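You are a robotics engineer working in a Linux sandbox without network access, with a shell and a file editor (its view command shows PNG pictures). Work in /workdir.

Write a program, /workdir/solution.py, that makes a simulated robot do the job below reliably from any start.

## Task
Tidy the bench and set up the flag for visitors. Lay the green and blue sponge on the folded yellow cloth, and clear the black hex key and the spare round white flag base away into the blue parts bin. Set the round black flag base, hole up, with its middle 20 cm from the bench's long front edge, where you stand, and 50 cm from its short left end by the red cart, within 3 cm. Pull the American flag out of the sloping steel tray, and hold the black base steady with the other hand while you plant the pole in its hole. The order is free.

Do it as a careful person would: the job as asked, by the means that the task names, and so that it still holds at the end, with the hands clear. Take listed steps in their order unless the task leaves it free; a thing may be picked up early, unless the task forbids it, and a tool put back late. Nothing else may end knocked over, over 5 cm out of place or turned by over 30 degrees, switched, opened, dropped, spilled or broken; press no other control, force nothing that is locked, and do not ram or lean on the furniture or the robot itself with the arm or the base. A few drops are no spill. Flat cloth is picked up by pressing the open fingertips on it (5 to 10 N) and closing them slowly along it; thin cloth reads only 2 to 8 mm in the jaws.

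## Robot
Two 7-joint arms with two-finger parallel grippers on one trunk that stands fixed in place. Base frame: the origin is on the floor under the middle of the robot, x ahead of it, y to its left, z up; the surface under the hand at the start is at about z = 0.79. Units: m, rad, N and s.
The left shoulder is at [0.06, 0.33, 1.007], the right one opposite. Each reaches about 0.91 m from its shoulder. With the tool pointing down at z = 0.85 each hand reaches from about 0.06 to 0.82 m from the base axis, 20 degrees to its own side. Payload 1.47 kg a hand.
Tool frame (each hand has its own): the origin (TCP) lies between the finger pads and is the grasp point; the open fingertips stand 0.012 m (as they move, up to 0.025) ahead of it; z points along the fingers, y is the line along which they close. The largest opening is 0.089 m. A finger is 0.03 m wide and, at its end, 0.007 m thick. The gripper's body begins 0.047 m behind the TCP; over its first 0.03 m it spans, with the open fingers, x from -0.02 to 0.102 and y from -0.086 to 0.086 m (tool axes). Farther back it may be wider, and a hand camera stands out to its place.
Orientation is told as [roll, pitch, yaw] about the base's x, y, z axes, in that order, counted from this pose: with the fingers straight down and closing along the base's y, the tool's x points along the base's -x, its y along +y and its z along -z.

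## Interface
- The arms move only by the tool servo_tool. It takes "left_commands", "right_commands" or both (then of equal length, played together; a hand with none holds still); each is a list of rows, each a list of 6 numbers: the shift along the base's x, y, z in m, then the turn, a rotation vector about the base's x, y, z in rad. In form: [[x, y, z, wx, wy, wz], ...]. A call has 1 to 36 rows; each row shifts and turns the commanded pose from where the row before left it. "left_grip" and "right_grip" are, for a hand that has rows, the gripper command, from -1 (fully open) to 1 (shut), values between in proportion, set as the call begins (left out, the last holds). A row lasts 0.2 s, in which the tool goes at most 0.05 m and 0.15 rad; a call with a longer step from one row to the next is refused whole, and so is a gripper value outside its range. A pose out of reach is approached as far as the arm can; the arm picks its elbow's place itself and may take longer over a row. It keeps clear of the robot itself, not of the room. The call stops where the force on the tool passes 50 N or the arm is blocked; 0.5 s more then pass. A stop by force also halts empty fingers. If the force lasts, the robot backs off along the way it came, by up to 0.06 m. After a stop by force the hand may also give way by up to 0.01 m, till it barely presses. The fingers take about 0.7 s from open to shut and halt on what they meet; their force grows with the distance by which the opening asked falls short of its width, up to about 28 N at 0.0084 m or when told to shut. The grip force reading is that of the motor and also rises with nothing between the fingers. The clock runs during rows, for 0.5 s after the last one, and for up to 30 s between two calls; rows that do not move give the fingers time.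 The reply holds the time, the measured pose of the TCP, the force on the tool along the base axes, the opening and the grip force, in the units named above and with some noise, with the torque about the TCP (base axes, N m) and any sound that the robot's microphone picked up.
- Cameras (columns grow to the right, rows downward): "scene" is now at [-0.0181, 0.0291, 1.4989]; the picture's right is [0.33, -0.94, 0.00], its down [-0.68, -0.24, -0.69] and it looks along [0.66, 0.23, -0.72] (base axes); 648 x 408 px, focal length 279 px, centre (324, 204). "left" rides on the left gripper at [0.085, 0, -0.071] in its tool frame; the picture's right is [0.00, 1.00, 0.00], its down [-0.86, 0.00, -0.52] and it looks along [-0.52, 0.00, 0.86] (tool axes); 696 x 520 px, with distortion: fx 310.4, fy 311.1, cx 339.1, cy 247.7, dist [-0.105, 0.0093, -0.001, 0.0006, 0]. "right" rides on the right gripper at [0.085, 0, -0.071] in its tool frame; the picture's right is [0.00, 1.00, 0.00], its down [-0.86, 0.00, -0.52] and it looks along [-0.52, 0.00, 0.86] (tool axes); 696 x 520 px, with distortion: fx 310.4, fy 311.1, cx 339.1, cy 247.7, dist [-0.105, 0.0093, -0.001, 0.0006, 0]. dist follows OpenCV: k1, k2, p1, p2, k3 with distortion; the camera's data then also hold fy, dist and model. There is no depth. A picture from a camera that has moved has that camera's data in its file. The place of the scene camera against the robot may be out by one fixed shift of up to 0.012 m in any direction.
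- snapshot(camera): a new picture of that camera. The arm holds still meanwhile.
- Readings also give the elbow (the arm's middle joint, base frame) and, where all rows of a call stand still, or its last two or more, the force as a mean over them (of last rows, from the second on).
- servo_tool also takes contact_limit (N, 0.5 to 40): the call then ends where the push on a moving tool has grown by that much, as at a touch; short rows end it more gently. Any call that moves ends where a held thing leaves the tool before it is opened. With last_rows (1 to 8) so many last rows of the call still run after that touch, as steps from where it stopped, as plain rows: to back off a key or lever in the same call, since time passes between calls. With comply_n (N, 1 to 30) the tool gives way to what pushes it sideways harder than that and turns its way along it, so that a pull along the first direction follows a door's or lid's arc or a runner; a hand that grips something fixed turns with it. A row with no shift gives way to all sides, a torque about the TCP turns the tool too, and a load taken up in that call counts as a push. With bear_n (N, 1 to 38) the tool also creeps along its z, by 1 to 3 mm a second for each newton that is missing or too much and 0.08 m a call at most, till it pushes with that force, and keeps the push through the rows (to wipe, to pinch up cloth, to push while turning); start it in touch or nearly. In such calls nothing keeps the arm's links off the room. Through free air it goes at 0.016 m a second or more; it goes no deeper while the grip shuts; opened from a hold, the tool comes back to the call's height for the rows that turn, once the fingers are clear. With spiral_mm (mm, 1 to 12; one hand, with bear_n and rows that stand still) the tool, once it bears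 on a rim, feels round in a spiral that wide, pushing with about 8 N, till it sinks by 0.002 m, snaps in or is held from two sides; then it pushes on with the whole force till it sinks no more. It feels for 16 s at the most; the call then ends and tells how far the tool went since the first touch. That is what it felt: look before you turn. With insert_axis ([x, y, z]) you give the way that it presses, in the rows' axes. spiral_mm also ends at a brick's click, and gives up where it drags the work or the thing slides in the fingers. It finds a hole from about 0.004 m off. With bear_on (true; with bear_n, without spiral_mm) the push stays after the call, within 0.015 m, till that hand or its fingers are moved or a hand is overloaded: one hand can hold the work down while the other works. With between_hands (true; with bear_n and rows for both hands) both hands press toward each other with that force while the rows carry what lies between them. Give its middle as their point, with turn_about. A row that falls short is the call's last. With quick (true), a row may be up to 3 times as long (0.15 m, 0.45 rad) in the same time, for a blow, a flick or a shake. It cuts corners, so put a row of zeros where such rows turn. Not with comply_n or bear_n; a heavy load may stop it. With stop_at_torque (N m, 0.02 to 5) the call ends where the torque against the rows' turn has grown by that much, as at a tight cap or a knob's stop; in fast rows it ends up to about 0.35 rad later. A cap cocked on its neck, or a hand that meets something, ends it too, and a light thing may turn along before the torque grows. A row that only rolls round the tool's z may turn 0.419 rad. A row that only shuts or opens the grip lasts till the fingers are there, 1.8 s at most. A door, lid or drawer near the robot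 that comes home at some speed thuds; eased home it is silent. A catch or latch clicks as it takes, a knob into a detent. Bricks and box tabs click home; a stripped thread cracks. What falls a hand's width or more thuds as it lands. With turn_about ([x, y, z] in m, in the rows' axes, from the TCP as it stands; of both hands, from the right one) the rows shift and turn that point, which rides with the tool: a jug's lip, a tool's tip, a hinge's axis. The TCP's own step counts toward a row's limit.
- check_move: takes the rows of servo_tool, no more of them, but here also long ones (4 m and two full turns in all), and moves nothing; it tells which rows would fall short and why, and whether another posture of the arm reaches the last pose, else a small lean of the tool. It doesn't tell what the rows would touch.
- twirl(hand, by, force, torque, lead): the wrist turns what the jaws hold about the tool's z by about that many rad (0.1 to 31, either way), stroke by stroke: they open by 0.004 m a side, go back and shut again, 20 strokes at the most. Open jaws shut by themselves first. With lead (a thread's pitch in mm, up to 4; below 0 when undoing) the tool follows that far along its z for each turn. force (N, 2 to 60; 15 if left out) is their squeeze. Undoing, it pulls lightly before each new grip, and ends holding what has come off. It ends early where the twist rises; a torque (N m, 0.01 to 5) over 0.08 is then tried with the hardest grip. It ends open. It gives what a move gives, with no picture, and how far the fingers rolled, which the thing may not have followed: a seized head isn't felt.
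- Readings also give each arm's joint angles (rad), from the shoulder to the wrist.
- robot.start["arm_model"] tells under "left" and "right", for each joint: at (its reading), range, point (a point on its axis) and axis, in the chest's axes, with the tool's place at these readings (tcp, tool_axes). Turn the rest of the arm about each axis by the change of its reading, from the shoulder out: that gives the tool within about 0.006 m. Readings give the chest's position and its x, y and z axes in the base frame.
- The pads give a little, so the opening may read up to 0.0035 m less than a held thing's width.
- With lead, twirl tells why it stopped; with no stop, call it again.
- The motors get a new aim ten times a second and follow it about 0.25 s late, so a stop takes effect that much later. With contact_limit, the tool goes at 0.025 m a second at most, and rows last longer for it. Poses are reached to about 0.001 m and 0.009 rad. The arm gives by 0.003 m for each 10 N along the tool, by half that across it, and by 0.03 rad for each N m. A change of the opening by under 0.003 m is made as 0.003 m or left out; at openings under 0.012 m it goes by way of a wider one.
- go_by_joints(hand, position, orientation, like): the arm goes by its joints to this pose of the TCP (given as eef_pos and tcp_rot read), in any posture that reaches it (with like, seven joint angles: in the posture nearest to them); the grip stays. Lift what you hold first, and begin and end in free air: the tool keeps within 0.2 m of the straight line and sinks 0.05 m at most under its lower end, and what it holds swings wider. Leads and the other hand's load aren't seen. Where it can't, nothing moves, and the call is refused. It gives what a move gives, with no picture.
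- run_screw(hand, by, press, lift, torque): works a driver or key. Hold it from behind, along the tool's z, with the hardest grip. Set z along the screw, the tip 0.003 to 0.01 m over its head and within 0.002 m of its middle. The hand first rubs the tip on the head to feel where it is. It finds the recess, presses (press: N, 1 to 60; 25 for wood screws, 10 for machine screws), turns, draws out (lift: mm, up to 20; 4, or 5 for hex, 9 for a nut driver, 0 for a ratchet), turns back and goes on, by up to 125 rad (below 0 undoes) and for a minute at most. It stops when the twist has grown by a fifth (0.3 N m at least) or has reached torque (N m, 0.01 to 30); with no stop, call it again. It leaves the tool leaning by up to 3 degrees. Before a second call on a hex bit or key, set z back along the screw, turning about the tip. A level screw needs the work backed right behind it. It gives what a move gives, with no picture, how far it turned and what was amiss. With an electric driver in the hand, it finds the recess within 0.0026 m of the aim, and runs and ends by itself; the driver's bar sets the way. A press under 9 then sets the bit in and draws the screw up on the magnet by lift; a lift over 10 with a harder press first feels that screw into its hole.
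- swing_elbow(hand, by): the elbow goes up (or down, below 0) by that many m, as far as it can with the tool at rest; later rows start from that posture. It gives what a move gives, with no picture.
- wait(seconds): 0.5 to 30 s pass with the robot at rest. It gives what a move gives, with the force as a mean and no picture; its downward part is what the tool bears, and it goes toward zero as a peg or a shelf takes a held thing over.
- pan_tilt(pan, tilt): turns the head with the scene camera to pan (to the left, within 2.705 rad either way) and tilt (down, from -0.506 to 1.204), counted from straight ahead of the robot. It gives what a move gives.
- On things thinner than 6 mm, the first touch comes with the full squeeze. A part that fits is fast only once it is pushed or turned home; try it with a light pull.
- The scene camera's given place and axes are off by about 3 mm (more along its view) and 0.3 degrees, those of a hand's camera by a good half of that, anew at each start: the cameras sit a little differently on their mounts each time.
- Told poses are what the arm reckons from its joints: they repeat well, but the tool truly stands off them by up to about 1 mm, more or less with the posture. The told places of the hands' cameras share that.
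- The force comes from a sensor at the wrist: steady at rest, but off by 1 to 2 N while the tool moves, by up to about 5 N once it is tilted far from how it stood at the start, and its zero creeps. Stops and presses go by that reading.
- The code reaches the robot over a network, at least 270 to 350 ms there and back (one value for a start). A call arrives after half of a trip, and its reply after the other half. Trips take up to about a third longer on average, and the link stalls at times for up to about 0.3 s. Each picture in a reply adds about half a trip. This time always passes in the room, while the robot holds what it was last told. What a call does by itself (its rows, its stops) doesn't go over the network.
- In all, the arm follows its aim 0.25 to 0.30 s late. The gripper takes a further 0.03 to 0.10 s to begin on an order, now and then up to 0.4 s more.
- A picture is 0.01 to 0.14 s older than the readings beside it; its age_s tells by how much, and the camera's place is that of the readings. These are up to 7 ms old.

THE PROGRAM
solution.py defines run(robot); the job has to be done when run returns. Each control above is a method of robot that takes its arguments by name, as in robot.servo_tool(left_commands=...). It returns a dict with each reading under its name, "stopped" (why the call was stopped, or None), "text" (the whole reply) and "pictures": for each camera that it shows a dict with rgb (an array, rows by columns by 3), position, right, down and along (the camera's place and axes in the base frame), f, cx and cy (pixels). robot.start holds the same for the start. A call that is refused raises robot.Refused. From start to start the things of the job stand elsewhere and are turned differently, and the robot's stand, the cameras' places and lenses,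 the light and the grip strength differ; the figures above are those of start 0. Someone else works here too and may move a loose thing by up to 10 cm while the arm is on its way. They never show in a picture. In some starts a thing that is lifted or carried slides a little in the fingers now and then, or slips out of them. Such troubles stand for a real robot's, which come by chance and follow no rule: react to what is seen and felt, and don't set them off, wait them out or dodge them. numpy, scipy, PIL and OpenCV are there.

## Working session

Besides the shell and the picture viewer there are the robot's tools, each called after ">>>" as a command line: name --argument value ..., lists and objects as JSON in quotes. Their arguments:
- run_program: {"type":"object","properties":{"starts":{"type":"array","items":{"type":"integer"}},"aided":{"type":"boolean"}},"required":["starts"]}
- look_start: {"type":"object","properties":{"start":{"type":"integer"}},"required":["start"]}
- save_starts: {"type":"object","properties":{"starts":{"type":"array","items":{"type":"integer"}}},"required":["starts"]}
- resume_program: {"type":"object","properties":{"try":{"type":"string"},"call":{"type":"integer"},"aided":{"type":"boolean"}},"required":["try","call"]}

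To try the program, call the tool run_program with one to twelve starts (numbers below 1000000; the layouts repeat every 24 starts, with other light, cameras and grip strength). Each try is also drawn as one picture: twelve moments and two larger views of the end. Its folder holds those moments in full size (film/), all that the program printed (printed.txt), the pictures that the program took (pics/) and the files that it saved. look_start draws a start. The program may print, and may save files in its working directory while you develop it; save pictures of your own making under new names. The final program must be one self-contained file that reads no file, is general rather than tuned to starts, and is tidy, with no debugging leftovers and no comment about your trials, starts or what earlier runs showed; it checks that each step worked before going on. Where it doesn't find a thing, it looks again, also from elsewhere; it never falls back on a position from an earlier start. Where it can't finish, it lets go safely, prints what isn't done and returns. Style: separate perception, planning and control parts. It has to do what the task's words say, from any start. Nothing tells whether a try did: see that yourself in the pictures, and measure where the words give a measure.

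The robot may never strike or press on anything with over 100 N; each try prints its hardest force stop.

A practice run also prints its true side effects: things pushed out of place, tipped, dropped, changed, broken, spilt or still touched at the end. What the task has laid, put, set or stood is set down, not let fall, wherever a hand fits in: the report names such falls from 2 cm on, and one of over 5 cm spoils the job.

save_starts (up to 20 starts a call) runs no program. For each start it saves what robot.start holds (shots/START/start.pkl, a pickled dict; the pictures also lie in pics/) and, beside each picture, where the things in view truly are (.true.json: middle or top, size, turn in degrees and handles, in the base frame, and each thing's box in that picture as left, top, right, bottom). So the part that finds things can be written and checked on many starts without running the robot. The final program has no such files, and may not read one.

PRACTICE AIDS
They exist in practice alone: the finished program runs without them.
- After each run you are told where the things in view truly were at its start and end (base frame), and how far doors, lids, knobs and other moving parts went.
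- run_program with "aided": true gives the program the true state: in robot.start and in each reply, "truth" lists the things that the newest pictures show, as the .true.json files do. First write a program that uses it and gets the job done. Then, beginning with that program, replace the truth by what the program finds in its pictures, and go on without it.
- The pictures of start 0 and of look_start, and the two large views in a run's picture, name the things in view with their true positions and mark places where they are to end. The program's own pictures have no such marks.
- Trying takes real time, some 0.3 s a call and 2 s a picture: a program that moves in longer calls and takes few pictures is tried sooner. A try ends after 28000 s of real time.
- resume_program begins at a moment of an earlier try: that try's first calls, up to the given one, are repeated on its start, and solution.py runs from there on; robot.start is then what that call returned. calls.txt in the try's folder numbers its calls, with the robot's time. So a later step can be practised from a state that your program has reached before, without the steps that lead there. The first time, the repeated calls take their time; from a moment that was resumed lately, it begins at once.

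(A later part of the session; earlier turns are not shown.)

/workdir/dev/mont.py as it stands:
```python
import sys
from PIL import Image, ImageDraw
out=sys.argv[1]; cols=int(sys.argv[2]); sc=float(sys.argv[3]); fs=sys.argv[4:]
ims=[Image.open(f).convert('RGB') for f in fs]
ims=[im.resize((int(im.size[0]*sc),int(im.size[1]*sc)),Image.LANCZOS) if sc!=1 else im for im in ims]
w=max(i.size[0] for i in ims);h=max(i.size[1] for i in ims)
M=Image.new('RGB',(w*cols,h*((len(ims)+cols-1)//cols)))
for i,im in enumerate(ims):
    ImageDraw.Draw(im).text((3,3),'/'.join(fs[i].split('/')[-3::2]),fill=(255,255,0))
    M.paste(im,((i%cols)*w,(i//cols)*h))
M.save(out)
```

>>> run_program --starts '[80,75,96,97,98,100,101,102,103,105,106,107]' --aided true

```text
start 80: the program ran to its end; ended at 388 s after 163 calls; force stops 0; side effects: none; picture: runs/044_start80/film.png
truly, at the start (base frame, m): sponge middle [0.772, -0.124, 0.806]; folded cleaning cloth middle [0.381, 0.254, 0.8], turned 37.0 degrees; flag desk stand middle [0.64, -0.162, 0.806], turned -66.0 degrees; demo bench top [0.69, -0.26, 0.79], turned -90.0 degrees; small american flag middle [0.778, 0.182, 1.081], turned 124.0 degrees; black stand's hole top [0.64, -0.162, 0.797], turned -66.0 degrees; flag desk stand middle [0.639, 0.269, 0.806], turned 9.0 degrees; parts bin middle [0.376, -0.089, 0.822], turned 8.0 degrees; hex key middle [0.718, 0.137, 0.792], turned 162.0 degrees
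truly, at the end (base frame, m): sponge middle [0.379, 0.254, 0.826]; folded cleaning cloth middle [0.381, 0.254, 0.8], turned 37.0 degrees; flag desk stand middle [0.515, -0.071, 0.806], turned -74.0 degrees; demo bench top [0.69, -0.26, 0.79], turned -90.0 degrees; small american flag middle [0.52, -0.07, 0.937], turned 83.0 degrees; black stand's hole top [0.515, -0.071, 0.797], turned -74.0 degrees; flag desk stand middle [0.382, -0.092, 0.821], turned -63.0 degrees; parts bin middle [0.376, -0.089, 0.822], turned 8.0 degrees; hex key middle [0.365, -0.104, 0.796], turned 96.0 degrees
truly, parts that move: turntable plate turns from 0 (shut) to 360 (open) degrees: 0 at the start, 0 to 0 on the way, 0 at the end; kitchen scale tare button slides from 0 (shut) to 2 (open) mm: -0 at the start, -0 to -0 on the way, -0 at the end
The bench is tidy and the flag stands.

start 75: the program ran to its end; ended at 356 s after 153 calls; force stops 0; side effects: none; picture: runs/044_start75/film.png
truly, at the start (base frame, m): sponge middle [0.727, 0.075, 0.806]; folded cleaning cloth middle [0.376, 0.312, 0.8], turned 99.0 degrees; flag desk stand middle [0.659, -0.134, 0.806], turned -98.0 degrees; demo bench top [0.69, -0.26, 0.79], turned -90.0 degrees; small american flag middle [0.778, 0.182, 1.081], turned 124.0 degrees; black stand's hole top [0.659, -0.134, 0.797], turned -98.0 degrees; flag desk stand middle [0.634, 0.204, 0.806], turned 108.0 degrees; parts bin middle [0.381, -0.134, 0.822], turned -100.0 degrees; hex key middle [0.446, 0.13, 0.792], turned 1.0 degrees
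truly, at the end (base frame, m): sponge middle [0.373, 0.316, 0.826]; folded cleaning cloth middle [0.377, 0.312, 0.8], turned 98.0 degrees; flag desk stand middle [0.515, -0.065, 0.806], turned -67.0 degrees; demo bench top [0.69, -0.26, 0.79], turned -90.0 degrees; small american flag middle [0.518, -0.061, 0.937], turned 88.0 degrees; black stand's hole top [0.515, -0.065, 0.797], turned -67.0 degrees; flag desk stand middle [0.38, -0.139, 0.821], turned 109.0 degrees; parts bin middle [0.381, -0.134, 0.822], turned -100.0 degrees; hex key middle [0.381, -0.118, 0.796], turned -10.0 degrees
truly, parts that move: kitchen scale tare button slides from 0 (shut) to 2 (open) mm: -0 at the start, -0 to -0 on the way, -0 at the end
The bench is tidy and the flag stands.

start 96: the program ran to its end; ended at 357 s after 149 calls; force stops 0; side effects: none; picture: runs/044_start96/film.png
truly, at the start (base frame, m): sponge middle [0.713, 0.174, 0.806]; folded cleaning cloth middle [0.478, 0.298, 0.8], turned -106.0 degrees; flag desk stand middle [0.668, 0.011, 0.806], turned 26.0 degrees; demo bench top [0.69, -0.16, 0.79], turned -90.0 degrees; small american flag middle [0.778, 0.282, 1.081], turned 124.0 degrees; black stand's hole top [0.668, 0.011, 0.797], turned 26.0 degrees; flag desk stand middle [0.651, 0.325, 0.806], turned -115.0 degrees; parts bin middle [0.361, 0.103, 0.822], turned -3.0 degrees; hex key middle [0.622, 0.125, 0.792], turned 82.0 degrees
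truly, at the end (base frame, m): sponge middle [0.479, 0.297, 0.826]; folded cleaning cloth middle [0.478, 0.298, 0.8], turned -106.0 degrees; flag desk stand middle [0.518, 0.034, 0.806], turned 64.0 degrees; demo bench top [0.69, -0.16, 0.79], turned -90.0 degrees; small american flag middle [0.524, 0.036, 0.937], turned 49.0 degrees; black stand's hole top [0.518, 0.034, 0.797], turned 64.0 degrees; flag desk stand middle [0.367, 0.098, 0.821], turned -155.0 degrees; parts bin middle [0.361, 0.103, 0.822], turned -3.0 degrees; hex key middle [0.349, 0.098, 0.796], turned 86.0 degrees
truly, parts that move: kitchen scale tare button slides from 0 (shut) to 2 (open) mm: -0 at the start, -0 to -0 on the way, -0 at the end
The bench is tidy and the flag stands.

start 97: the program ran to its end; ended at 364 s after 156 calls; force stops 0; side effects: none; picture: runs/044_start97/film.png
truly, at the start (base frame, m): sponge middle [0.764, 0.03, 0.806]; folded cleaning cloth middle [0.442, 0.288, 0.8], turned 21.0 degrees; flag desk stand middle [0.644, -0.125, 0.806], turned 175.0 degrees; demo bench top [0.69, -0.26, 0.79], turned -90.0 degrees; small american flag middle [0.778, 0.182, 1.081], turned 124.0 degrees; black stand's hole top [0.644, -0.125, 0.797], turned 175.0 degrees; flag desk stand middle [0.661, 0.286, 0.806], turned -117.0 degrees; parts bin middle [0.378, -0.139, 0.822], turned 100.0 degrees; hex key middle [0.502, 0.089, 0.792], turned 34.0 degrees; bolt middle [0.381, -0.154, 0.803], turned -170.0 degrees; nut middle [0.394, -0.114, 0.798], turned -170.0 degrees; washer middle [0.349, -0.122, 0.795], turned -170.0 degrees
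truly, at the end (base frame, m): sponge middle [0.44, 0.291, 0.826]; folded cleaning cloth middle [0.442, 0.288, 0.8], turned 21.0 degrees; flag desk stand middle [0.514, -0.073, 0.806], turned -163.0 degrees; demo bench top [0.69, -0.26, 0.79], turned -90.0 degrees; small american flag middle [0.517, -0.068, 0.937], turned 89.0 degrees; black stand's hole top [0.514, -0.073, 0.797], turned -163.0 degrees; flag desk stand middle [0.379, -0.14, 0.822], turned 160.0 degrees; parts bin middle [0.378, -0.139, 0.822], turned 100.0 degrees
truly, parts that move: kitchen scale tare button slides from 0 (shut) to 2 (open) mm: -0 at the start, -0 to -0 on the way, -0 at the end
The bench is tidy and the flag stands.

start 98: the program ran to its end; ended at 415 s after 179 calls; force stops 0; side effects: none; picture: runs/044_start98/film.png
truly, at the start (base frame, m): sponge middle [0.746, 0.301, 0.806]; folded cleaning cloth middle [0.396, 0.611, 0.8], turned -44.0 degrees; flag desk stand middle [0.514, 0.139, 0.806], turned 177.0 degrees; demo bench top [0.59, 0.04, 0.79], turned -90.0 degrees; small american flag middle [0.678, 0.482, 1.081], turned 124.0 degrees; black stand's hole top [0.514, 0.139, 0.797], turned 177.0 degrees; flag desk stand middle [0.542, 0.59, 0.806], turned 16.0 degrees; parts bin middle [0.298, 0.402, 0.822], turned 107.0 degrees; hex key middle [0.539, 0.44, 0.792], turned 49.0 degrees; locating pin middle [0.548, 0.0, 0.845], turned -90.0 degrees; locating pin middle [0.548, 0.018, 0.845], turned -90.0 degrees; locating pin middle [0.548, -0.018, 0.845], turned -90.0 degrees; locating pin middle [0.548, -0.036, 0.845], turned -90.0 degrees
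truly, at the end (base frame, m): sponge middle [0.399, 0.608, 0.826]; folded cleaning cloth middle [0.396, 0.611, 0.8], turned -44.0 degrees; flag desk stand middle [0.416, 0.229, 0.806], turned -164.0 degrees; demo bench top [0.59, 0.04, 0.79], turned -90.0 degrees; small american flag middle [0.42, 0.229, 0.937], turned 76.0 degrees; black stand's hole top [0.416, 0.229, 0.797], turned -164.0 degrees; flag desk stand middle [0.311, 0.408, 0.823], turned -39.0 degrees; parts bin middle [0.297, 0.401, 0.822], turned 108.0 degrees; hex key middle [0.295, 0.418, 0.796], turned 13.0 degrees; small checkered flag middle [0.534, -0.577, 0.937], turned 90.0 degrees; flag cloth middle [0.576, -0.558, 0.968], its own corners [[0.535, -0.573, 0.949], [0.609, -0.535, 0.889], [0.616, -0.623, 0.94], [0.538, -0.57, 1.05]], 37% lying open; washer middle [0.266, 0.415, 0.795], turned -162.0 degrees; bolt middle [0.302, 0.383, 0.803], turned -163.0 degrees; flag cloth middle [0.465, 0.238, 0.968], its own corners [[0.422, 0.233, 0.949], [0.505, 0.255, 0.891], [0.495, 0.167, 0.941], [0.426, 0.234, 1.05]], 39% lying open; flag desk stand middle [0.53, -0.58, 0.806], turned -90.0 degrees
truly, parts that move: kitchen scale tare button slides from 0 (shut) to 2 (open) mm: -0 at the start, -0 to -0 on the way, -0 at the end
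With the hex key: the left hand lost what it held.
The bench is tidy and the flag stands.

start 100: the program ran to its end; ended at 896 s after 429 calls; force stops 0; side effects: none; picture: runs/044_start100/film.png
truly, at the start (base frame, m): sponge middle [0.759, 0.254, 0.806]; folded cleaning cloth middle [0.435, 0.469, 0.8], turned 15.0 degrees; flag desk stand middle [0.668, 0.124, 0.806], turned 108.0 degrees; demo bench top [0.74, -0.01, 0.79], turned -90.0 degrees; small american flag middle [0.828, 0.432, 1.081], turned 124.0 degrees; black stand's hole top [0.668, 0.124, 0.797], turned 108.0 degrees; flag desk stand middle [0.659, 0.533, 0.806], turned -128.0 degrees; parts bin middle [0.433, 0.309, 0.822], turned 91.0 degrees; hex key middle [0.628, 0.398, 0.792], turned 97.0 degrees
truly, at the end (base frame, m): sponge middle [0.436, 0.465, 0.826]; folded cleaning cloth middle [0.435, 0.469, 0.8], turned 15.0 degrees; flag desk stand middle [0.562, 0.18, 0.806], turned 144.0 degrees; demo bench top [0.74, -0.01, 0.79], turned -90.0 degrees; small american flag middle [0.498, -0.016, 0.793], turned 1.0 degrees; black stand's hole top [0.562, 0.18, 0.797], turned 144.0 degrees; flag desk stand middle [0.44, 0.311, 0.822], turned 156.0 degrees; parts bin middle [0.433, 0.309, 0.822], turned 91.0 degrees; hex key middle [0.439, 0.323, 0.796], turned 0.0 degrees; small checkered flag middle [0.684, -0.627, 0.937], turned 90.0 degrees; flag cloth middle [0.726, -0.608, 0.968], its own corners [[0.685, -0.623, 0.949], [0.759, -0.585, 0.889], [0.766, -0.673, 0.94], [0.688, -0.62, 1.05]], 37% lying open; washer middle [0.408, 0.33, 0.795], turned -179.0 degrees
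truly, parts that move: turntable plate turns from 0 (shut) to 360 (open) degrees: 0 at the start, 0 to 0 on the way, 0 at the end; kitchen scale tare button slides from 0 (shut) to 2 (open) mm: -0 at the start, -0 to -0 on the way, -0 at the end; button slides from 0 (shut) to 2 (open) mm: -0 at the start, -0 to -0 on the way, -0 at the end
With the flag: the black base was not found.
With the flag: the black base was not found.
With the flag: the black base was not found.
With the flag: the black base was not found.
With the flag: the black base was not found.
With the flag: the black base was not found.
With the flag: the black base was not found.
With the flag: the black base was not found.
With the flag: the black base was not found.
With the flag: the black base was not found.
Not done: planting the flag (too many tries failed).

start 101: the program ran to its end; ended at 415 s after 182 calls; force stops 0; side effects: none; picture: runs/044_start101/film.png
truly, at the start (base frame, m): sponge middle [0.801, 0.194, 0.806]; folded cleaning cloth middle [0.32, 0.571, 0.8], turned -135.0 degrees; flag desk stand middle [0.615, 0.18, 0.806], turned -90.0 degrees; demo bench top [0.64, -0.01, 0.79], turned -90.0 degrees; small american flag middle [0.728, 0.432, 1.081], turned 124.0 degrees; black stand's hole top [0.615, 0.18, 0.797], turned -90.0 degrees; flag desk stand middle [0.585, 0.483, 0.806], turned 170.0 degrees; parts bin middle [0.338, 0.239, 0.822], turned 159.0 degrees; hex key middle [0.475, 0.512, 0.792], turned -124.0 degrees; small checkered flag middle [0.584, -0.627, 0.937], turned 90.0 degrees; flag cloth middle [0.626, -0.608, 0.968], its own corners [[0.585, -0.623, 0.949], [0.66, -0.585, 0.889], [0.667, -0.673, 0.94], [0.588,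 -0.62, 1.05]], 37% lying open
truly, at the end (base frame, m): sponge middle [0.321, 0.565, 0.826]; folded cleaning cloth middle [0.32, 0.571, 0.8], turned -135.0 degrees; flag desk stand middle [0.466, 0.184, 0.806], turned -122.0 degrees; demo bench top [0.64, -0.01, 0.79], turned -90.0 degrees; small american flag middle [0.468, 0.188, 0.937], turned 113.0 degrees; black stand's hole top [0.466, 0.184, 0.797], turned -122.0 degrees; flag desk stand middle [0.337, 0.24, 0.821], turned 85.0 degrees; parts bin middle [0.338, 0.239, 0.822], turned 159.0 degrees; hex key middle [0.353, 0.228, 0.796], turned -109.0 degrees; small checkered flag middle [0.584, -0.627, 0.937], turned 90.0 degrees; flag cloth middle [0.626, -0.608, 0.968], its own corners [[0.585, -0.623, 0.949], [0.66, -0.585, 0.889], [0.667, -0.673, 0.94], [0.588, -0.62, 1.05]], 37% lying open; flag cloth middle [0.496, 0.227, 0.969], its own corners [[0.467, 0.192, 0.949], [0.515, 0.267, 0.893], [0.568, 0.197, 0.944], [0.468, 0.195, 1.05]], 39% lying open; flag desk stand middle [0.58, -0.63, 0.806], turned -90.0 degrees
truly, parts that move: kitchen scale tare button slides from 0 (shut) to 2 (open) mm: -0 at the start, -0 to -0 on the way, -0 at the end
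The bench is tidy and the flag stands.

start 102: the program ran to its end; ended at 332 s after 150 calls; force stops 0; side effects: none; picture: runs/044_start102/film.png
truly, at the start (base frame, m): sponge middle [0.605, 0.168, 0.806]; folded cleaning cloth middle [0.459, 0.422, 0.8], turned -150.0 degrees; flag desk stand middle [0.636, 0.053, 0.806], turned 107.0 degrees; demo bench top [0.69, -0.16, 0.79], turned -90.0 degrees; small american flag middle [0.778, 0.282, 1.081], turned 124.0 degrees; black stand's hole top [0.636, 0.053, 0.797], turned 107.0 degrees; flag desk stand middle [0.664, 0.318, 0.806], turned -55.0 degrees; parts bin middle [0.374, 0.156, 0.822], turned 143.0 degrees; hex key middle [0.512, 0.24, 0.792], turned -91.0 degrees; washer middle [0.341, 0.149, 0.795], turned -127.0 degrees; bolt middle [0.386, 0.147, 0.803], turned -127.0 degrees
truly, at the end (base frame, m): sponge middle [0.456, 0.406, 0.826]; folded cleaning cloth middle [0.459, 0.422, 0.8], turned -149.0 degrees; flag desk stand middle [0.516, 0.028, 0.806], turned 113.0 degrees; demo bench top [0.69, -0.16, 0.79], turned -90.0 degrees; small american flag middle [0.518, 0.034, 0.937], turned 108.0 degrees; black stand's hole top [0.516, 0.028, 0.797], turned 113.0 degrees; flag desk stand middle [0.376, 0.153, 0.822], turned -69.0 degrees; parts bin middle [0.374, 0.156, 0.822], turned 143.0 degrees; hex key middle [0.384, 0.142, 0.796], turned -128.0 degrees
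truly, parts that move: kitchen scale tare button slides from 0 (shut) to 2 (open) mm: -0 at the start, -0 to -0 on the way, -0 at the end
The bench is tidy and the flag stands.

start 103: the program ran to its end; ended at 375 s after 156 calls; force stops 0; side effects: none; picture: runs/044_start103/film.png
truly, at the start (base frame, m): sponge middle [0.519, -0.001, 0.806]; folded cleaning cloth middle [0.401, 0.459, 0.8], turned 130.0 degrees; flag desk stand middle [0.693, -0.032, 0.806], turned -90.0 degrees; demo bench top [0.69, -0.16, 0.79], turned -90.0 degrees; small american flag middle [0.778, 0.282, 1.081], turned 124.0 degrees; black stand's hole top [0.693, -0.032, 0.797], turned -90.0 degrees; flag desk stand middle [0.682, 0.376, 0.806], turned 116.0 degrees; parts bin middle [0.368, 0.019, 0.822], turned 11.0 degrees; hex key middle [0.403, 0.304, 0.792], turned 95.0 degrees
truly, at the end (base frame, m): sponge middle [0.39, 0.458, 0.826]; folded cleaning cloth middle [0.401, 0.459, 0.8], turned 130.0 degrees; flag desk stand middle [0.509, 0.034, 0.806], turned -76.0 degrees; demo bench top [0.69, -0.16, 0.79], turned -90.0 degrees; small american flag middle [0.512, 0.039, 0.937], turned 99.0 degrees; black stand's hole top [0.509, 0.034, 0.797], turned -76.0 degrees; flag desk stand middle [0.367, 0.019, 0.821], turned -4.0 degrees; parts bin middle [0.368, 0.019, 0.822], turned 11.0 degrees; hex key middle [0.35, 0.015, 0.796], turned 103.0 degrees
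truly, parts that move: kitchen scale tare button slides from 0 (shut) to 2 (open) mm: -0 at the start, -0 to -0 on the way, -0 at the end
With the flag: the pole has shifted in the hand.
The bench is tidy and the flag stands.

start 105: the program ran to its end; ended at 416 s after 181 calls; force stops 0; side effects: none; picture: runs/044_start105/film.png
truly, at the start (base frame, m): sponge middle [0.783, 0.025, 0.806]; folded cleaning cloth middle [0.533, 0.395, 0.8], turned -147.0 degrees; flag desk stand middle [0.613, -0.084, 0.806], turned -86.0 degrees; demo bench top [0.64, -0.21, 0.79], turned -90.0 degrees; small american flag middle [0.728, 0.232, 1.081], turned 124.0 degrees; black stand's hole top [0.613, -0.084, 0.797], turned -86.0 degrees; flag desk stand middle [0.58, 0.252, 0.806], turned -90.0 degrees; parts bin middle [0.354, -0.173, 0.822], turned -63.0 degrees; hex key middle [0.37, 0.24, 0.792], turned 73.0 degrees; bolt middle [0.347, -0.16, 0.803], turned 27.0 degrees; washer middle [0.386, -0.181, 0.795], turned 27.0 degrees
truly, at the end (base frame, m): sponge middle [0.53, 0.39, 0.826]; folded cleaning cloth middle [0.535, 0.394, 0.8], turned -149.0 degrees; flag desk stand middle [0.463, -0.021, 0.806], turned -85.0 degrees; demo bench top [0.64, -0.21, 0.79], turned -90.0 degrees; small american flag middle [0.467, -0.016, 0.937], turned 88.0 degrees; black stand's hole top [0.463, -0.021, 0.797], turned -85.0 degrees; flag desk stand middle [0.355, -0.182, 0.821], turned 144.0 degrees; parts bin middle [0.354, -0.173, 0.822], turned -63.0 degrees; hex key middle [0.346, -0.167, 0.796], turned 26.0 degrees; small checkered flag middle [0.584, -0.827, 0.937], turned 90.0 degrees; flag cloth middle [0.626, -0.808, 0.968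], its own corners [[0.585, -0.823, 0.949], [0.66, -0.785, 0.889], [0.667, -0.873, 0.94], [0.588, -0.82, 1.05]], 37% lying open
truly, parts that move: kitchen scale tare button slides from 0 (shut) to 2 (open) mm: -0 at the start, -0 to -0 on the way, -0 at the end
The bench is tidy and the flag stands.

start 106: the program ran to its end; ended at 600 s after 240 calls; force stops 0; side effects: none; picture: runs/044_start106/film.png
truly, at the start (base frame, m): sponge middle [0.811, 0.125, 0.806]; folded cleaning cloth middle [0.52, 0.355, 0.8], turned -28.0 degrees; flag desk stand middle [0.747, -0.161, 0.806], turned -82.0 degrees; demo bench top [0.79, -0.26, 0.79], turned -90.0 degrees; small american flag middle [0.878, 0.182, 1.081], turned 124.0 degrees; black stand's hole top [0.747, -0.161, 0.797], turned -82.0 degrees; flag desk stand middle [0.784, 0.282, 0.806], turned 85.0 degrees; parts bin middle [0.505, -0.05, 0.822], turned -4.0 degrees; hex key middle [0.637, 0.077, 0.792], turned -90.0 degrees
truly, at the end (base frame, m): sponge middle [0.523, 0.349, 0.826]; folded cleaning cloth middle [0.52, 0.355, 0.8], turned -28.0 degrees; flag desk stand middle [0.614, -0.073, 0.806], turned 24.0 degrees; demo bench top [0.79, -0.26, 0.79], turned -90.0 degrees; small american flag middle [0.616, -0.067, 0.937], turned 135.0 degrees; black stand's hole top [0.614, -0.073, 0.797], turned 24.0 degrees; flag desk stand middle [0.513, -0.053, 0.82], turned 70.0 degrees; parts bin middle [0.505, -0.05, 0.822], turned -4.0 degrees; hex key middle [0.524, -0.06, 0.796], turned -95.0 degrees
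truly, parts that move: kitchen scale tare button slides from 0 (shut) to 2 (open) mm: -0 at the start, -0 to -0 on the way, -0 at the end; button slides from 0 (shut) to 2 (open) mm: -0 at the start, -0 to -0 on the way, -0 at the end
With the flag: the left hand lost what it held.
With the flag: the left hand lost what it held.
The bench is tidy and the flag stands.

start 107: the program ran to its end; ended at 828 s after 262 calls; force stops 0; side effects: none; picture: runs/044_start107/film.png
truly, at the start (base frame, m): sponge middle [0.572, -0.157, 0.806]; folded cleaning cloth middle [0.4, 0.344, 0.8], turned 58.0 degrees; flag desk stand middle [0.562, 0.082, 0.806], turned 74.0 degrees; demo bench top [0.64, -0.21, 0.79], turned -90.0 degrees; small american flag middle [0.728, 0.232, 1.081], turned 124.0 degrees; black stand's hole top [0.562, 0.082, 0.797], turned 74.0 degrees; flag desk stand middle [0.607, 0.329, 0.806], turned 50.0 degrees; parts bin middle [0.318, -0.091, 0.822], turned 37.0 degrees; hex key middle [0.662, 0.03, 0.792], turned -61.0 degrees
truly, at the end (base frame, m): sponge middle [0.399, 0.334, 0.826]; folded cleaning cloth middle [0.399, 0.341, 0.8], turned 58.0 degrees; flag desk stand middle [0.465, -0.018, 0.806], turned 39.0 degrees; demo bench top [0.64, -0.21, 0.79], turned -90.0 degrees; small american flag middle [0.681, 0.377, 0.793], turned 177.0 degrees; black stand's hole top [0.465, -0.018, 0.797], turned 39.0 degrees; flag desk stand middle [0.325, -0.093, 0.822], turned -68.0 degrees; parts bin middle [0.318, -0.091, 0.822], turned 37.0 degrees; small checkered flag middle [0.584, -0.827, 0.937], turned 90.0 degrees; flag cloth middle [0.626, -0.808, 0.968], its own corners [[0.585, -0.823, 0.949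], [0.66, -0.785, 0.889], [0.667, -0.873, 0.94], [0.588, -0.82, 1.05]], 37% lying open
truly, parts that move: kitchen scale tare button slides from 0 (shut) to 2 (open) mm: -0 at the start, -0 to -0 on the way, -0 at the end; button slides from 0 (shut) to 2 (open) mm: -0 at the start, -0 to -0 on the way, -0 at the end; turntable plate turns from 0 (shut) to 360 (open) degrees: 0 at the start, 0 to 0 on the way, 0 at the end
With the flag: the left hand lost what it held.
Not done: planting the flag (too many tries failed).
```

```bash
cd /workdir; cat dev/lg.sh; grep -v "snap\|servo\|go_by\|route\|arrived" runs/044_start100/log.txt | cut -c1-220 | sed -n 28,110p
```

```text
#!/bin/bash
# short log of a run folder (default: newest)
d=${1:-$(ls -d /workdir/runs/* | tail -1)}; [ -d "$d" ] || d=$(ls -d /workdir/runs/$1* | tail -1)
grep -vE "^\[ *[0-9]+\] +(servo|go_by|snap|wait)|^\[  0\] seen|route" $d/log.txt | sed -E 's/ x \[[^]]*\] back \[[^]]*\]//' | cut -c1-${2:-190}
[ 55] PLAN black left  cost 0.0 [0.6656 0.1257 0.827 ] z [ 0.  0. -1.] x [ 0.97 -0.26  0.  ] back [0.   0.   0.11] q [ 0.33  0.62 -0.    1.26  0.    1.26  0.06]
[ 58] seen black [0.6696 0.1262 0.79  ] yaw 0 q 1.00 None err [1.6 2.2] tyaw 108.0 tilt 0
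[ 61] rate black 0.10689301924272017
[ 63] seen black [0.7583 0.0984 0.79  ] yaw 0 q 0.96 None err [0.3 2.4] tyaw 104.0 tilt 0
[ 63] PLAN black left  cost 0.41 [0.7589 0.0986 0.8296] z [ 0.2   0.05 -0.98] x [-0.94 -0.25 -0.21] back [-0.0287 -0.0077  0.11  ] q [ 0.4   0.78 -0.03  1.03 -0.11  1.16 -2.46]
[ 66] seen black [0.7573 0.0959 0.79  ] yaw 0 q 1.00 None err [-0.7 -0.1] tyaw 104.0 tilt 0
[ 69] rate black 0.9991118907928467
[ 71] PLAN black low left  cost 0.26 [0.5628 0.1811 0.8298] z [ 0.11  0.18 -0.98] x [-0.56 -0.8  -0.21] back [0.   0.   0.12] q [ 0.37  0.16 -0.    1.91 -0.24  1.03 -1.69]
[ 77] set down at 0.0002
[ 81] seen black [0.5626 0.1801 0.79  ] yaw 0 q 0.92 None err [0.6 0.1] tyaw 144.0 tilt 0
[ 81] PLAN white left  cost 0.0 [0.6606 0.5327 0.827 ] z [ 0.  0. -1.] x [0.97 0.26 0.  ] back [0.   0.   0.11] q [-0.33  0.6  -0.    1.3   0.    1.25 -0.06]
[ 85] seen white [0.6586 0.5347 0.79  ] yaw 0 q 1.00 None err [-0.4  1.7] tyaw -128.0 tilt 0
[ 88] rate white 0.7818297431582496
[ 90] PLAN white low left  cost 0.98 [0.4417 0.3084 0.8388] z [-0.  0. -1.] x [ 0.51 -0.86 -0.  ] back [0.   0.   0.12] q [ 0.06 -0.28  0.    2.36 -0.    1.07 -0.97]
[ 96] rate bin 0.8426989335520919
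[ 99] set down at 0.0085
[103] rate bin 0.9112524610025746
[103] seen white [0.4416 0.3134 0.794 ] yaw 0 q 0.90 None err [1.6 2.4] tyaw 156.0 tilt 12
[105] pole line rival 0.0119 0.0567 0.49 seen 0.115 off -0.0166 slope -0.011
[108] pole line rival 0.0148 0.0749 0.65 seen 0.115 off -0.0099 slope -0.008
[108] pole in tray [0.8273 0.3979 0.947 ] [-0.0063  0.2516  0.9678] centre [0.8264 0.4329 1.0815] truth ([0.828, 0.432, 1.081], 15) [0.562, 0.18, 0.797]
[108] PLAN pole left  cost 0.88 [0.8184 0.4249 1.0508] z [ 0.75 -0.17 -0.64] x [-0.66 -0.19 -0.72] back [-0.063   0.0141  0.0271] q [-0.44  0.3   0.28  1.7   0.65  0.41  2.55]
[111] pole line rival 0.0041 0.0682 0.68 seen 0.1 off -0.0005 slope -0.005
[115] PLAN steady right  cost 0.22 [0.5621 0.1771 0.837 ] z [ 0.13  0.72 -0.68] x [-0.12 -0.67 -0.73] back [-0.0096 -0.0542  0.08  ] q [ 0.75  0.45 -0.12  1.81  1.25  0.6   1.42]
[115] PLAN plant left  cost 1.47 [0.5568 0.1852 0.9039] z [ 0.57 -0.48 -0.67] x [-0.51  0.43 -0.75] back [-0.0651  0.0546  0.085 ] q [ 0.35 -0.46 -0.2   2.67  1.08  0.37  1.65]
[120] seen black None
[120] rate black 0.0
[120] seen black None
[123] seen black None
[125] seen black None
[128] seen black None
[130] seen black None
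[133] seen black None
[135] seen black None
[137] seen black None
[139] seen black None
[141] seen black None
[143] seen black None
[145] seen black None
[147] seen black None
[149] seen black None
[151] seen black None
[153] seen black None
[154] PRINT With the flag: the black base was not found.
[156] seen black None
[159] seen black None
[163] seen black None
[166] seen black None
[168] seen black None
[170] seen black None
[173] seen black None
[175] seen black None
[177] seen black None
[179] seen black None
[181] seen black None
[183] seen black None
[183] PRINT With the flag: the black base was not found.
[185] seen black None
[188] seen black None
[192] seen black None
[195] seen black None
[197] seen black None
[199] seen black None
[202] seen black None
[204] seen black None
[206] seen black None
[208] seen black None
[210] seen black None
[212] seen black None
[212] PRINT With the flag: the black base was not found.
[214] seen black None
[217] seen black None
[221] seen black None
[224] seen black None
[226] seen black None
[228] seen black None
[231] seen black None
[233] seen black None
[235] seen black None
[237] seen black None
[239] seen black None
[241] seen black None
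[241] PRINT With the flag: the black base was not found.
```

View /workdir/runs/044_start100/film.png

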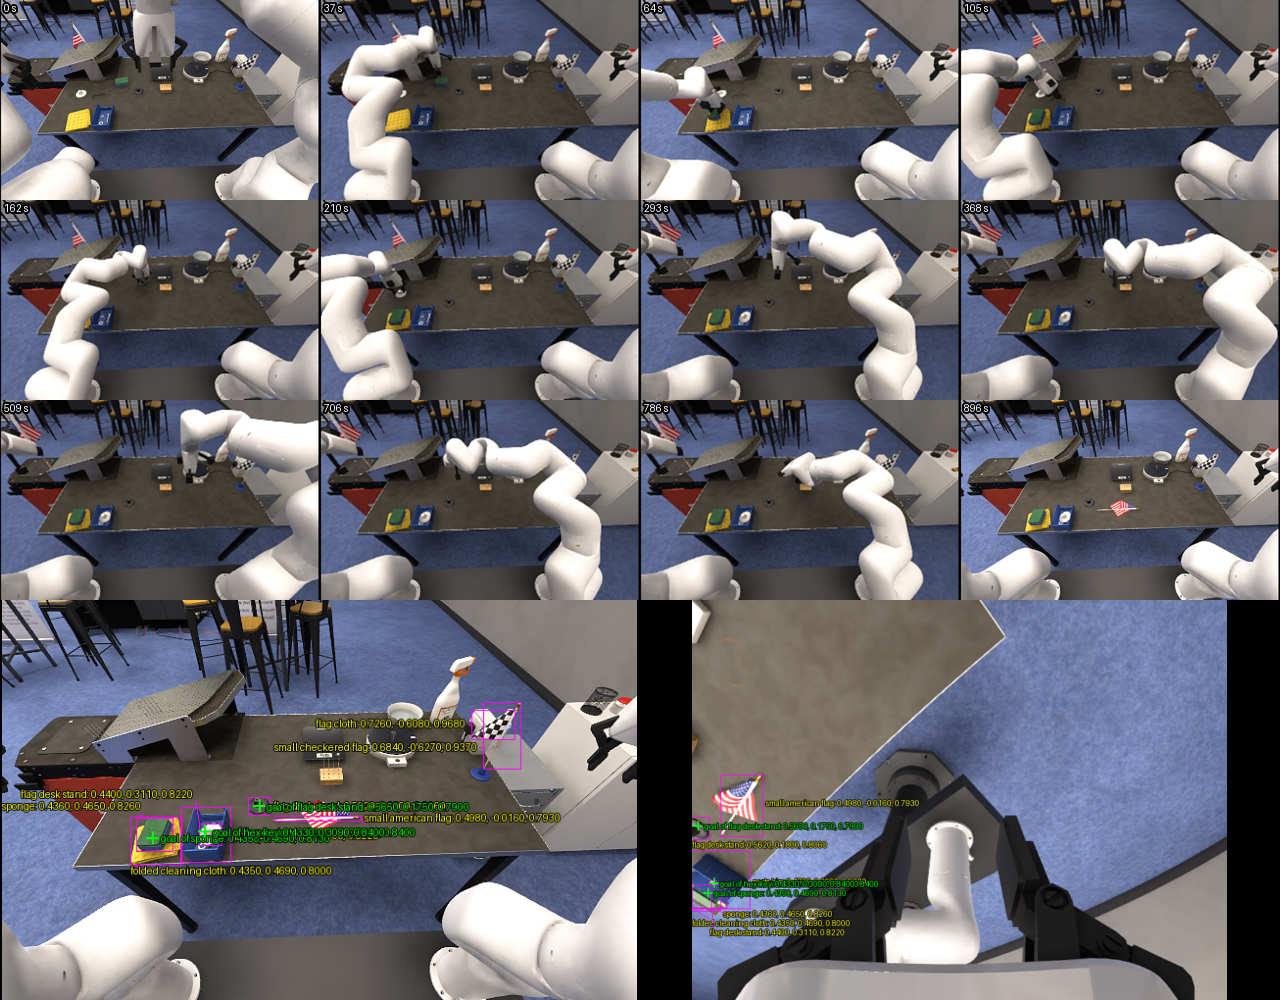

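```bash
cd /workdir; cat dev/show.py; cat dev/replay.py; grep "snap" runs/044_start100/log.txt | sed -n 18,30p | tr '\n' ' '; python3 dev/show.py 044 100 0.9 2 120 123 125 128
```

```text
# montage of a run's pictures by call number: show.py RUN scale cols n1 n2 ...
import sys,glob,re,subprocess
run=glob.glob(f'/workdir/runs/{int(sys.argv[1]):03d}_*')
run=[r for r in run if len(run)==1 or r.endswith('start'+sys.argv[2])][0]; args=sys.argv[3:] if len(glob.glob(f'/workdir/runs/{int(sys.argv[1]):03d}_*'))>1 else sys.argv[2:]
states=sorted(glob.glob(f'{run}/state_*.pkl')); pics=[p for p in sorted(glob.glob(f'{run}/pics/*.png'),key=lambda p:int(p.split('/')[-1].split('_')[0])) if not p.split('/')[-1].startswith('000')]
pics=pics[len(pics)-len(states):]; m={int(re.findall(r'(\d+)\.pkl',s)[0]):p for s,p in zip(states,pics)}
fs=[m[int(n)] for n in args[2:]]; print(fs)
subprocess.run(['python3','/workdir/dev/mont.py','/tmp/m.png',args[1],args[0]]+fs)
# rebuilds the views of a run from its pictures and states
import sys,pickle,glob,json,time,re
sys.path.insert(0,'/workdir'); sys.path.insert(0,'/workdir/dev'); import solution as S; from solution import *
from cam import loadd
from fake import job_for,R
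def snaps(run):
    states=sorted(glob.glob(f'{run}/state_*.pkl')); pics=[p for p in sorted(glob.glob(f'{run}/pics/*.png')) if not p.split('/')[-1].startswith('000')]
    pics=pics[len(pics)-len(states):]
    return [(int(re.findall(r'(\d+)\.pkl',s)[0]),s,p) for s,p in zip(states,pics)]
def view_of(j,s,p):
    st=pickle.load(open(s,'rb')); j.body.readings=st['readings']; dev_truth(st)
    cam=p.split('_')[-1][:-4]; return j.view(cam,loadd(p)),cam,st
if __name__=='__main__':
    run=sys.argv[1]; j=job_for(int(run.rstrip('/').split('start')[-1])%24); names=sys.argv[2].split(','); sel=set(map(int,sys.argv[3:]))
    for n,s,p in snaps(run):
        if sel and n not in sel: continue
        v,cam,st=view_of(j,s,p); S.DEV['n']=n
        for name in names:
            k=j.scene.places.get(name); t=time.time()
            f=FINDERS[name].find(j.scene.masked(name,v),j.scene.bench,around(k.point,.17) if k else work_area(j.scene.bench),BENCH_Z); dev_seen(j,name,f)
            if k: j.scene.is_gone(name,v)
[ 88]    snap left [ 96]    snap left [103]    snap left [105]    snap left [108]    snap left [111]    snap left [120]    snap right [123]    snap right [125]    snap right [128]    snap right [130]    snap right [133]    snap right [135]    snap right ['/workdir/runs/044_start100/pics/151_right.png', '/workdir/runs/044_start100/pics/155_right.png', '/workdir/runs/044_start100/pics/157_right.png', '/workdir/runs/044_start100/pics/160_right.png']
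```

View /tmp/m.png

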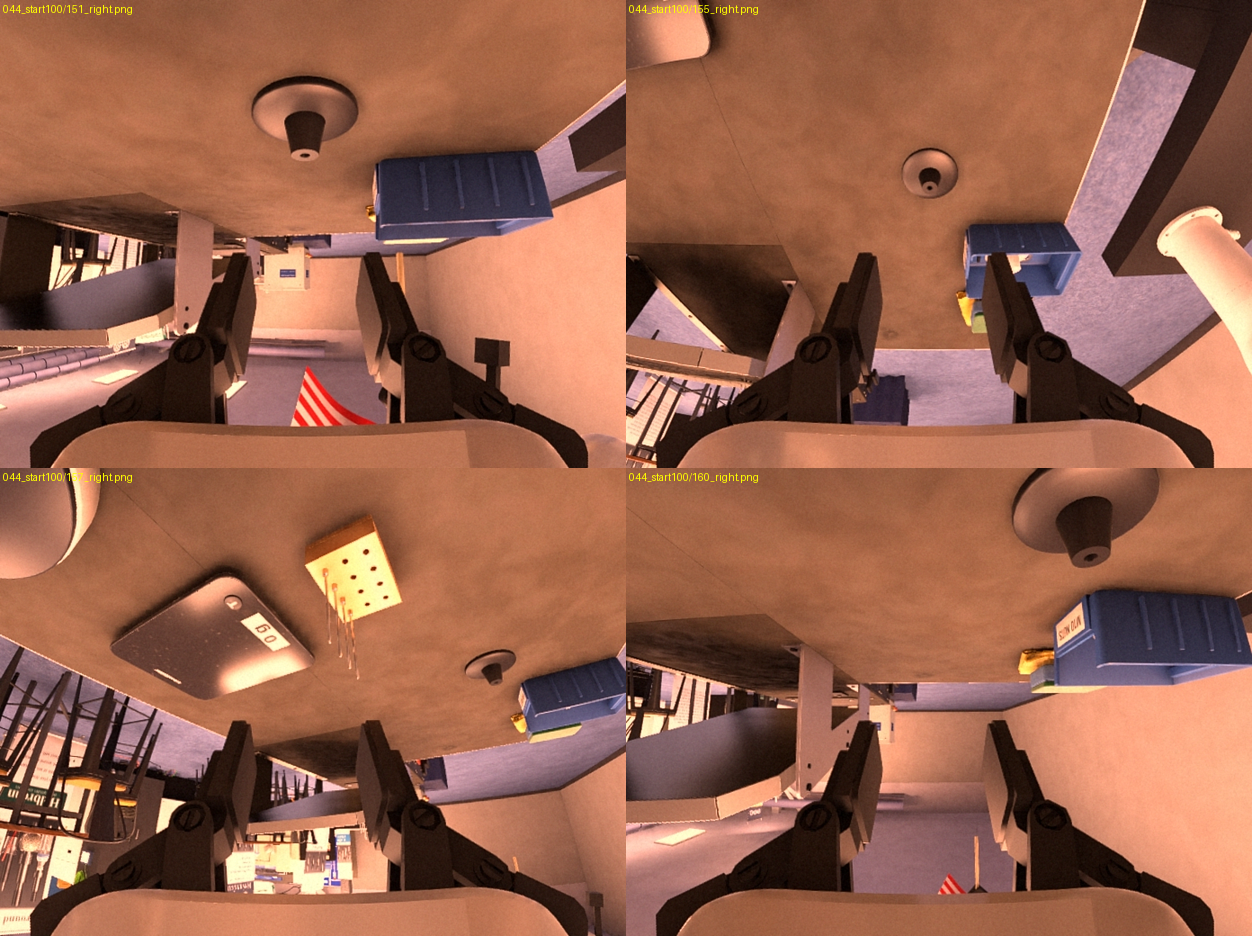

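```bash
cd /workdir; ls shots | sort -n | tr '\n' ' '; cat dev/fake.py; cat dev/test_start.py; cat dev/cam.py
```

```text
0 1 2 3 4 5 6 7 8 9 10 11 # plans from the start pictures only, no robot
import sys,pickle,time,json
sys.path.insert(0,'/workdir'); import solution as S; from solution import *
class R:
    class Refused(Exception): pass
def job_for(s):
    r=R(); r.start=pickle.load(open(f'/workdir/shots/{s}/start.pkl','rb'))
    S.DEV['truth'].clear()
    for c in ('left','right'): dev_truth({'truth':json.load(open(f'/workdir/shots/{s}/pics/000_{c}.true.json'))})
    j=Planter(r); j.park=lambda side:None; j.aim=lambda *a,**k:None; j.survey(); return j
if __name__=='__main__':
  for s in map(int,sys.argv[1:]):
    print('=====',s); t=time.time(); j=job_for(s)
    j.body.spheres=lambda side:whole_arm(j.body.arms[side],Hand(0.05),q:=parking_joints(j.body.arms[side]),*(x[0] for x in j.body.arms[side].pose(q)))
    for n in HOMES:
        t=time.time()
        if n not in j.scene.places: continue
        plan=j.plan_move(n,True)
        if not plan: print('NOPLAN',n); continue
        side,g,relay=plan; t1=time.time()-t; pl=j.scene.places.pop(n); hold=Hold(n,pl,g.point,g.axes); arm=j.body.arms[side]
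        sts=j.settings(side,hold,j.free_spots(n) if relay else j.targets(n),g.working_joints); room=j.room(side); res='HIGH'; st=sts[0]
        for k,c in enumerate(distinct(sts)[:6]):
            r=low_route(arm,Hand(jaws_for(n,pl).squeeze+0.005,hold.spheres()),room,j.scene.bench,(g.point+g.back*0.012/0.11,g.axes),c,g.point[2])
            if r and can_follow(arm,room,g.working_joints,*r): res=f"{k} "+''.join('%x'%int(round(z*100)) for z in r[0][:,2]-g.point[2]); st=c; break
        print('RES',n,side,'relay'*relay,f'{g.cost:.2f} {st.cost:.2f} z {g.axes[:,2].round(2)} y {g.axes[2,1]:.2f} spin {np.degrees(turn_between(g.axes,st.axes)[2]):.0f}',res,f'{t1:.1f} {time.time()-t-t1:.1f}s')
        j.scene.places[n]=replace(pl,point=st.target.point,yaw=st.target.yaw)
import sys,json,pickle,time
exec(open('/workdir/src/p1_shapes.py').read()+open('/workdir/src/p2_perception.py').read())
np.set_printoptions(precision=1,suppress=True,linewidth=200)
def truth(s):
    T={}
    for c in ['scene','left','right']:
        for t in json.load(open(f'/workdir/shots/{s}/pics/000_{c}.true.json'))['things']:
            n=t['name']
            if n=='flag desk stand': n='white' if t['centre'][1]-[u for u in json.load(open(f'/workdir/shots/{s}/pics/000_left.true.json'))['things'] if u['name']=='demo bench'][0]['top'][1]>.38 else 'black'
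            T[{'folded cleaning cloth':'cloth','parts bin':'bin','hex key':'key','pin block':'block'}.get(n,n)]=t
    return T
names=sys.argv[1].split(',')
for s in range(12):
    st=pickle.load(open(f'/workdir/shots/{s}/start.pkl','rb')); T=truth(s)
    sp=np.vstack([carry(np.vstack([finger_spheres(.089),palm_spheres(.089)[:-2]])+[0,0,0,.004],np.array(st[h+'_eef_pos']),Rotation.from_euler('xyz',st[h+'_tcp_rot']).as_matrix()@TOOL_DOWN) for h in SIDES])
    V={c:View(st['pictures'][c],sp).balance(lambda p:(p[...,0]>.42)&(p[...,0]<.7)&(abs(p[...,1])<.4)) for c in('left','right','scene')}
    t0=time.time(); b=find_bench([V['left'],V['right']]); tb=T['demo bench']['top']
    print(s,'bench',(b.point[:2]-[tb[0]-.38,tb[1]+.69])*1e3,round(np.degrees(b.yaw),2),round(time.time()-t0,2))
    for c,v in V.items():
        v.hide(solids=[half_spaces(b.to_base(p)) for p in TRAY]); v.balance(lambda p:on_top(b,p,.01)); out=''
        for n in names:
            t0=time.time(); f=FINDERS[n](v,b,work_area(b)); dt=time.time()-t0
            if f is None: out+=f' | {n} None'; continue
            t=T.get(n); e=''
            if t:
                c0=np.array(t['centre'][:2]); ey=''
                if n=='key': c0=c0+.0155*heading(np.radians(t['yaw']-90))[:2]-.001*heading(np.radians(t['yaw']))[:2]; ey=f"{np.degrees(wrap(f.yaw-np.radians(t['yaw']))):.0f} {f.form}"
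                if n=='bin': ey=f"{np.degrees(wrap(f.yaw-np.radians(t['yaw']-90))):.0f}"
                if n=='sponge':
                    C=np.array(t['corners']); d=max([C[1]-C[0],C[2]-C[1]],key=lambda d:np.hypot(*d[:2])); ey=f"{np.degrees(wrap(f.yaw-np.arctan2(d[1],d[0]),np.pi)):.0f} {f.form[2]}"
                e=f'{(f.point[:2]-c0)*1e3} {ey}'
            else: e=f'{b.to_local(f.point)[:2]*1e3} {np.degrees(f.yaw):.0f}'
            out+=f' | {n} q{f.quality:.2f} {e} {dt:.1f}s'
        print('   ',c[:1],out)
import numpy as np, cv2, json
from PIL import Image
class Cam:
    def __init__(s,d):
        s.rgb=d['rgb']; s.p=np.array(d['position'],float)
        R=np.array([d['right'],d['down'],d['along']],float); u,_,vt=np.linalg.svd(R); s.R=u@vt
        s.K=np.array([[d['f'],0,d['cx']],[0,d.get('fy',d['f']),d['cy']],[0,0,1.]]); s.d=np.array(d.get('dist',[0]*5),float)
    def ray(s,uv):
        uv=np.array(uv,float).reshape(-1,1,2)
        n=cv2.undistortPointsIter(uv,s.K,s.d,None,None,(3,30,1e-9)).reshape(-1,2)
        r=np.c_[n,np.ones(len(n))]@s.R
        return r/np.linalg.norm(r,axis=1,keepdims=True)
    def proj(s,P):
        c=(np.array(P,float).reshape(-1,3)-s.p)@s.R.T
        return cv2.projectPoints(c,np.zeros(3),np.zeros(3),s.K,s.d)[0].reshape(-1,2)
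    def plane(s,uv,z):
        r=s.ray(uv); return s.p+r*((z-s.p[2])/r[:,2])[:,None]
def loadd(f):
    d=json.load(open(f.replace('.png','')+'.json')); d['rgb']=np.array(Image.open(f.replace('.png','')+'.png').convert('RGB')); return d
def load(f): return Cam(loadd(f))
def tri(obs):
    A=np.zeros((3,3));b=np.zeros(3)
    for c,uv in obs:
        r=c.ray(uv)[0]; M=np.eye(3)-np.outer(r,r); A+=M; b+=M@c.p
    P=np.linalg.solve(A,b)
    return np.round(P,4),[np.round(c.proj(P)[0]-uv,1).tolist() for c,uv in obs]
def crop(f,x0,y0,x1,y1,k=4,step=10):
    im=np.array(Image.open(f).convert('RGB'))[y0:y1,x0:x1]
    im=cv2.resize(im,None,fx=k,fy=k,interpolation=cv2.INTER_CUBIC)
    for x in range((x0+step-1)//step*step,x1,step):
        X=int((x-x0+.5)*k); cv2.line(im,(X,0),(X,6),(255,255,0)); 
        if x%(2*step)==0: cv2.putText(im,str(x),(X-12,18),0,.35,(255,255,0))
    for y in range((y0+step-1)//step*step,y1,step):
        Y=int((y-y0+.5)*k); cv2.line(im,(0,Y),(6,Y),(255,255,0)); 
        if y%(2*step)==0: cv2.putText(im,str(y),(8,Y+4),0,.35,(255,255,0))
    return im
def hstack(ims,out):
    h=max(i.shape[0] for i in ims)
    Image.fromarray(np.hstack([np.pad(i,((0,h-i.shape[0]),(0,4),(0,0))) for i in ims])).save(out)
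```

>>> save_starts --starts '[100,120,121,122,123,124,125,126,127,128,129,130,131,144,145,146,147,148,149,150]'

```text
shots/100: start.pkl, pics/000_scene.true.json, pics/000_right.true.json, pics/000_left.true.json
shots/120: start.pkl, pics/000_scene.true.json, pics/000_right.true.json, pics/000_left.true.json
shots/121: start.pkl, pics/000_scene.true.json, pics/000_right.true.json, pics/000_left.true.json
shots/122: start.pkl, pics/000_scene.true.json, pics/000_right.true.json, pics/000_left.true.json
shots/123: start.pkl, pics/000_scene.true.json, pics/000_right.true.json, pics/000_left.true.json
shots/124: start.pkl, pics/000_scene.true.json, pics/000_right.true.json, pics/000_left.true.json
shots/125: start.pkl, pics/000_scene.true.json, pics/000_right.true.json, pics/000_left.true.json
shots/126: start.pkl, pics/000_scene.true.json, pics/000_right.true.json, pics/000_left.true.json
shots/127: start.pkl, pics/000_scene.true.json, pics/000_right.true.json, pics/000_left.true.json
shots/128: start.pkl, pics/000_scene.true.json, pics/000_right.true.json, pics/000_left.true.json
shots/129: start.pkl, pics/000_scene.true.json, pics/000_right.true.json, pics/000_left.true.json
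shots/130: start.pkl, pics/000_scene.true.json, pics/000_right.true.json, pics/000_left.true.json
shots/131: start.pkl, pics/000_scene.true.json, pics/000_right.true.json, pics/000_left.true.json
shots/144: start.pkl, pics/000_scene.true.json, pics/000_right.true.json, pics/000_left.true.json
shots/145: start.pkl, pics/000_scene.true.json, pics/000_right.true.json, pics/000_left.true.json
shots/146: start.pkl, pics/000_scene.true.json, pics/000_right.true.json, pics/000_left.true.json
shots/147: start.pkl, pics/000_scene.true.json, pics/000_right.true.json, pics/000_left.true.json
shots/148: start.pkl, pics/000_scene.true.json, pics/000_right.true.json, pics/000_left.true.json
shots/149: start.pkl, pics/000_scene.true.json, pics/000_right.true.json, pics/000_left.true.json
shots/150: start.pkl, pics/000_scene.true.json, pics/000_right.true.json, pics/000_left.true.json
```

>>> save_starts --starts '[151,152,153,154,155,168,169,170,171,172,173,174,175,176,177,178,179,192,193,194]'

```text
shots/151: start.pkl, pics/000_scene.true.json, pics/000_right.true.json, pics/000_left.true.json
shots/152: start.pkl, pics/000_scene.true.json, pics/000_right.true.json, pics/000_left.true.json
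shots/153: start.pkl, pics/000_scene.true.json, pics/000_right.true.json, pics/000_left.true.json
shots/154: start.pkl, pics/000_scene.true.json, pics/000_right.true.json, pics/000_left.true.json
shots/155: start.pkl, pics/000_scene.true.json, pics/000_right.true.json, pics/000_left.true.json
shots/168: start.pkl, pics/000_scene.true.json, pics/000_right.true.json, pics/000_left.true.json
shots/169: start.pkl, pics/000_scene.true.json, pics/000_right.true.json, pics/000_left.true.json
shots/170: start.pkl, pics/000_scene.true.json, pics/000_right.true.json, pics/000_left.true.json
shots/171: start.pkl, pics/000_scene.true.json, pics/000_right.true.json, pics/000_left.true.json
shots/172: start.pkl, pics/000_scene.true.json, pics/000_right.true.json, pics/000_left.true.json
shots/173: start.pkl, pics/000_scene.true.json, pics/000_right.true.json, pics/000_left.true.json
shots/174: start.pkl, pics/000_scene.true.json, pics/000_right.true.json, pics/000_left.true.json
shots/175: start.pkl, pics/000_scene.true.json, pics/000_right.true.json, pics/000_left.true.json
shots/176: start.pkl, pics/000_scene.true.json, pics/000_right.true.json, pics/000_left.true.json
shots/177: start.pkl, pics/000_scene.true.json, pics/000_right.true.json, pics/000_left.true.json
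shots/178: start.pkl, pics/000_scene.true.json, pics/000_right.true.json, pics/000_left.true.json
shots/179: start.pkl, pics/000_scene.true.json, pics/000_right.true.json, pics/000_left.true.json
shots/192: start.pkl, pics/000_scene.true.json, pics/000_right.true.json, pics/000_left.true.json
shots/193: start.pkl, pics/000_scene.true.json, pics/000_right.true.json, pics/000_left.true.json
shots/194: start.pkl, pics/000_scene.true.json, pics/000_right.true.json, pics/000_left.true.json
```

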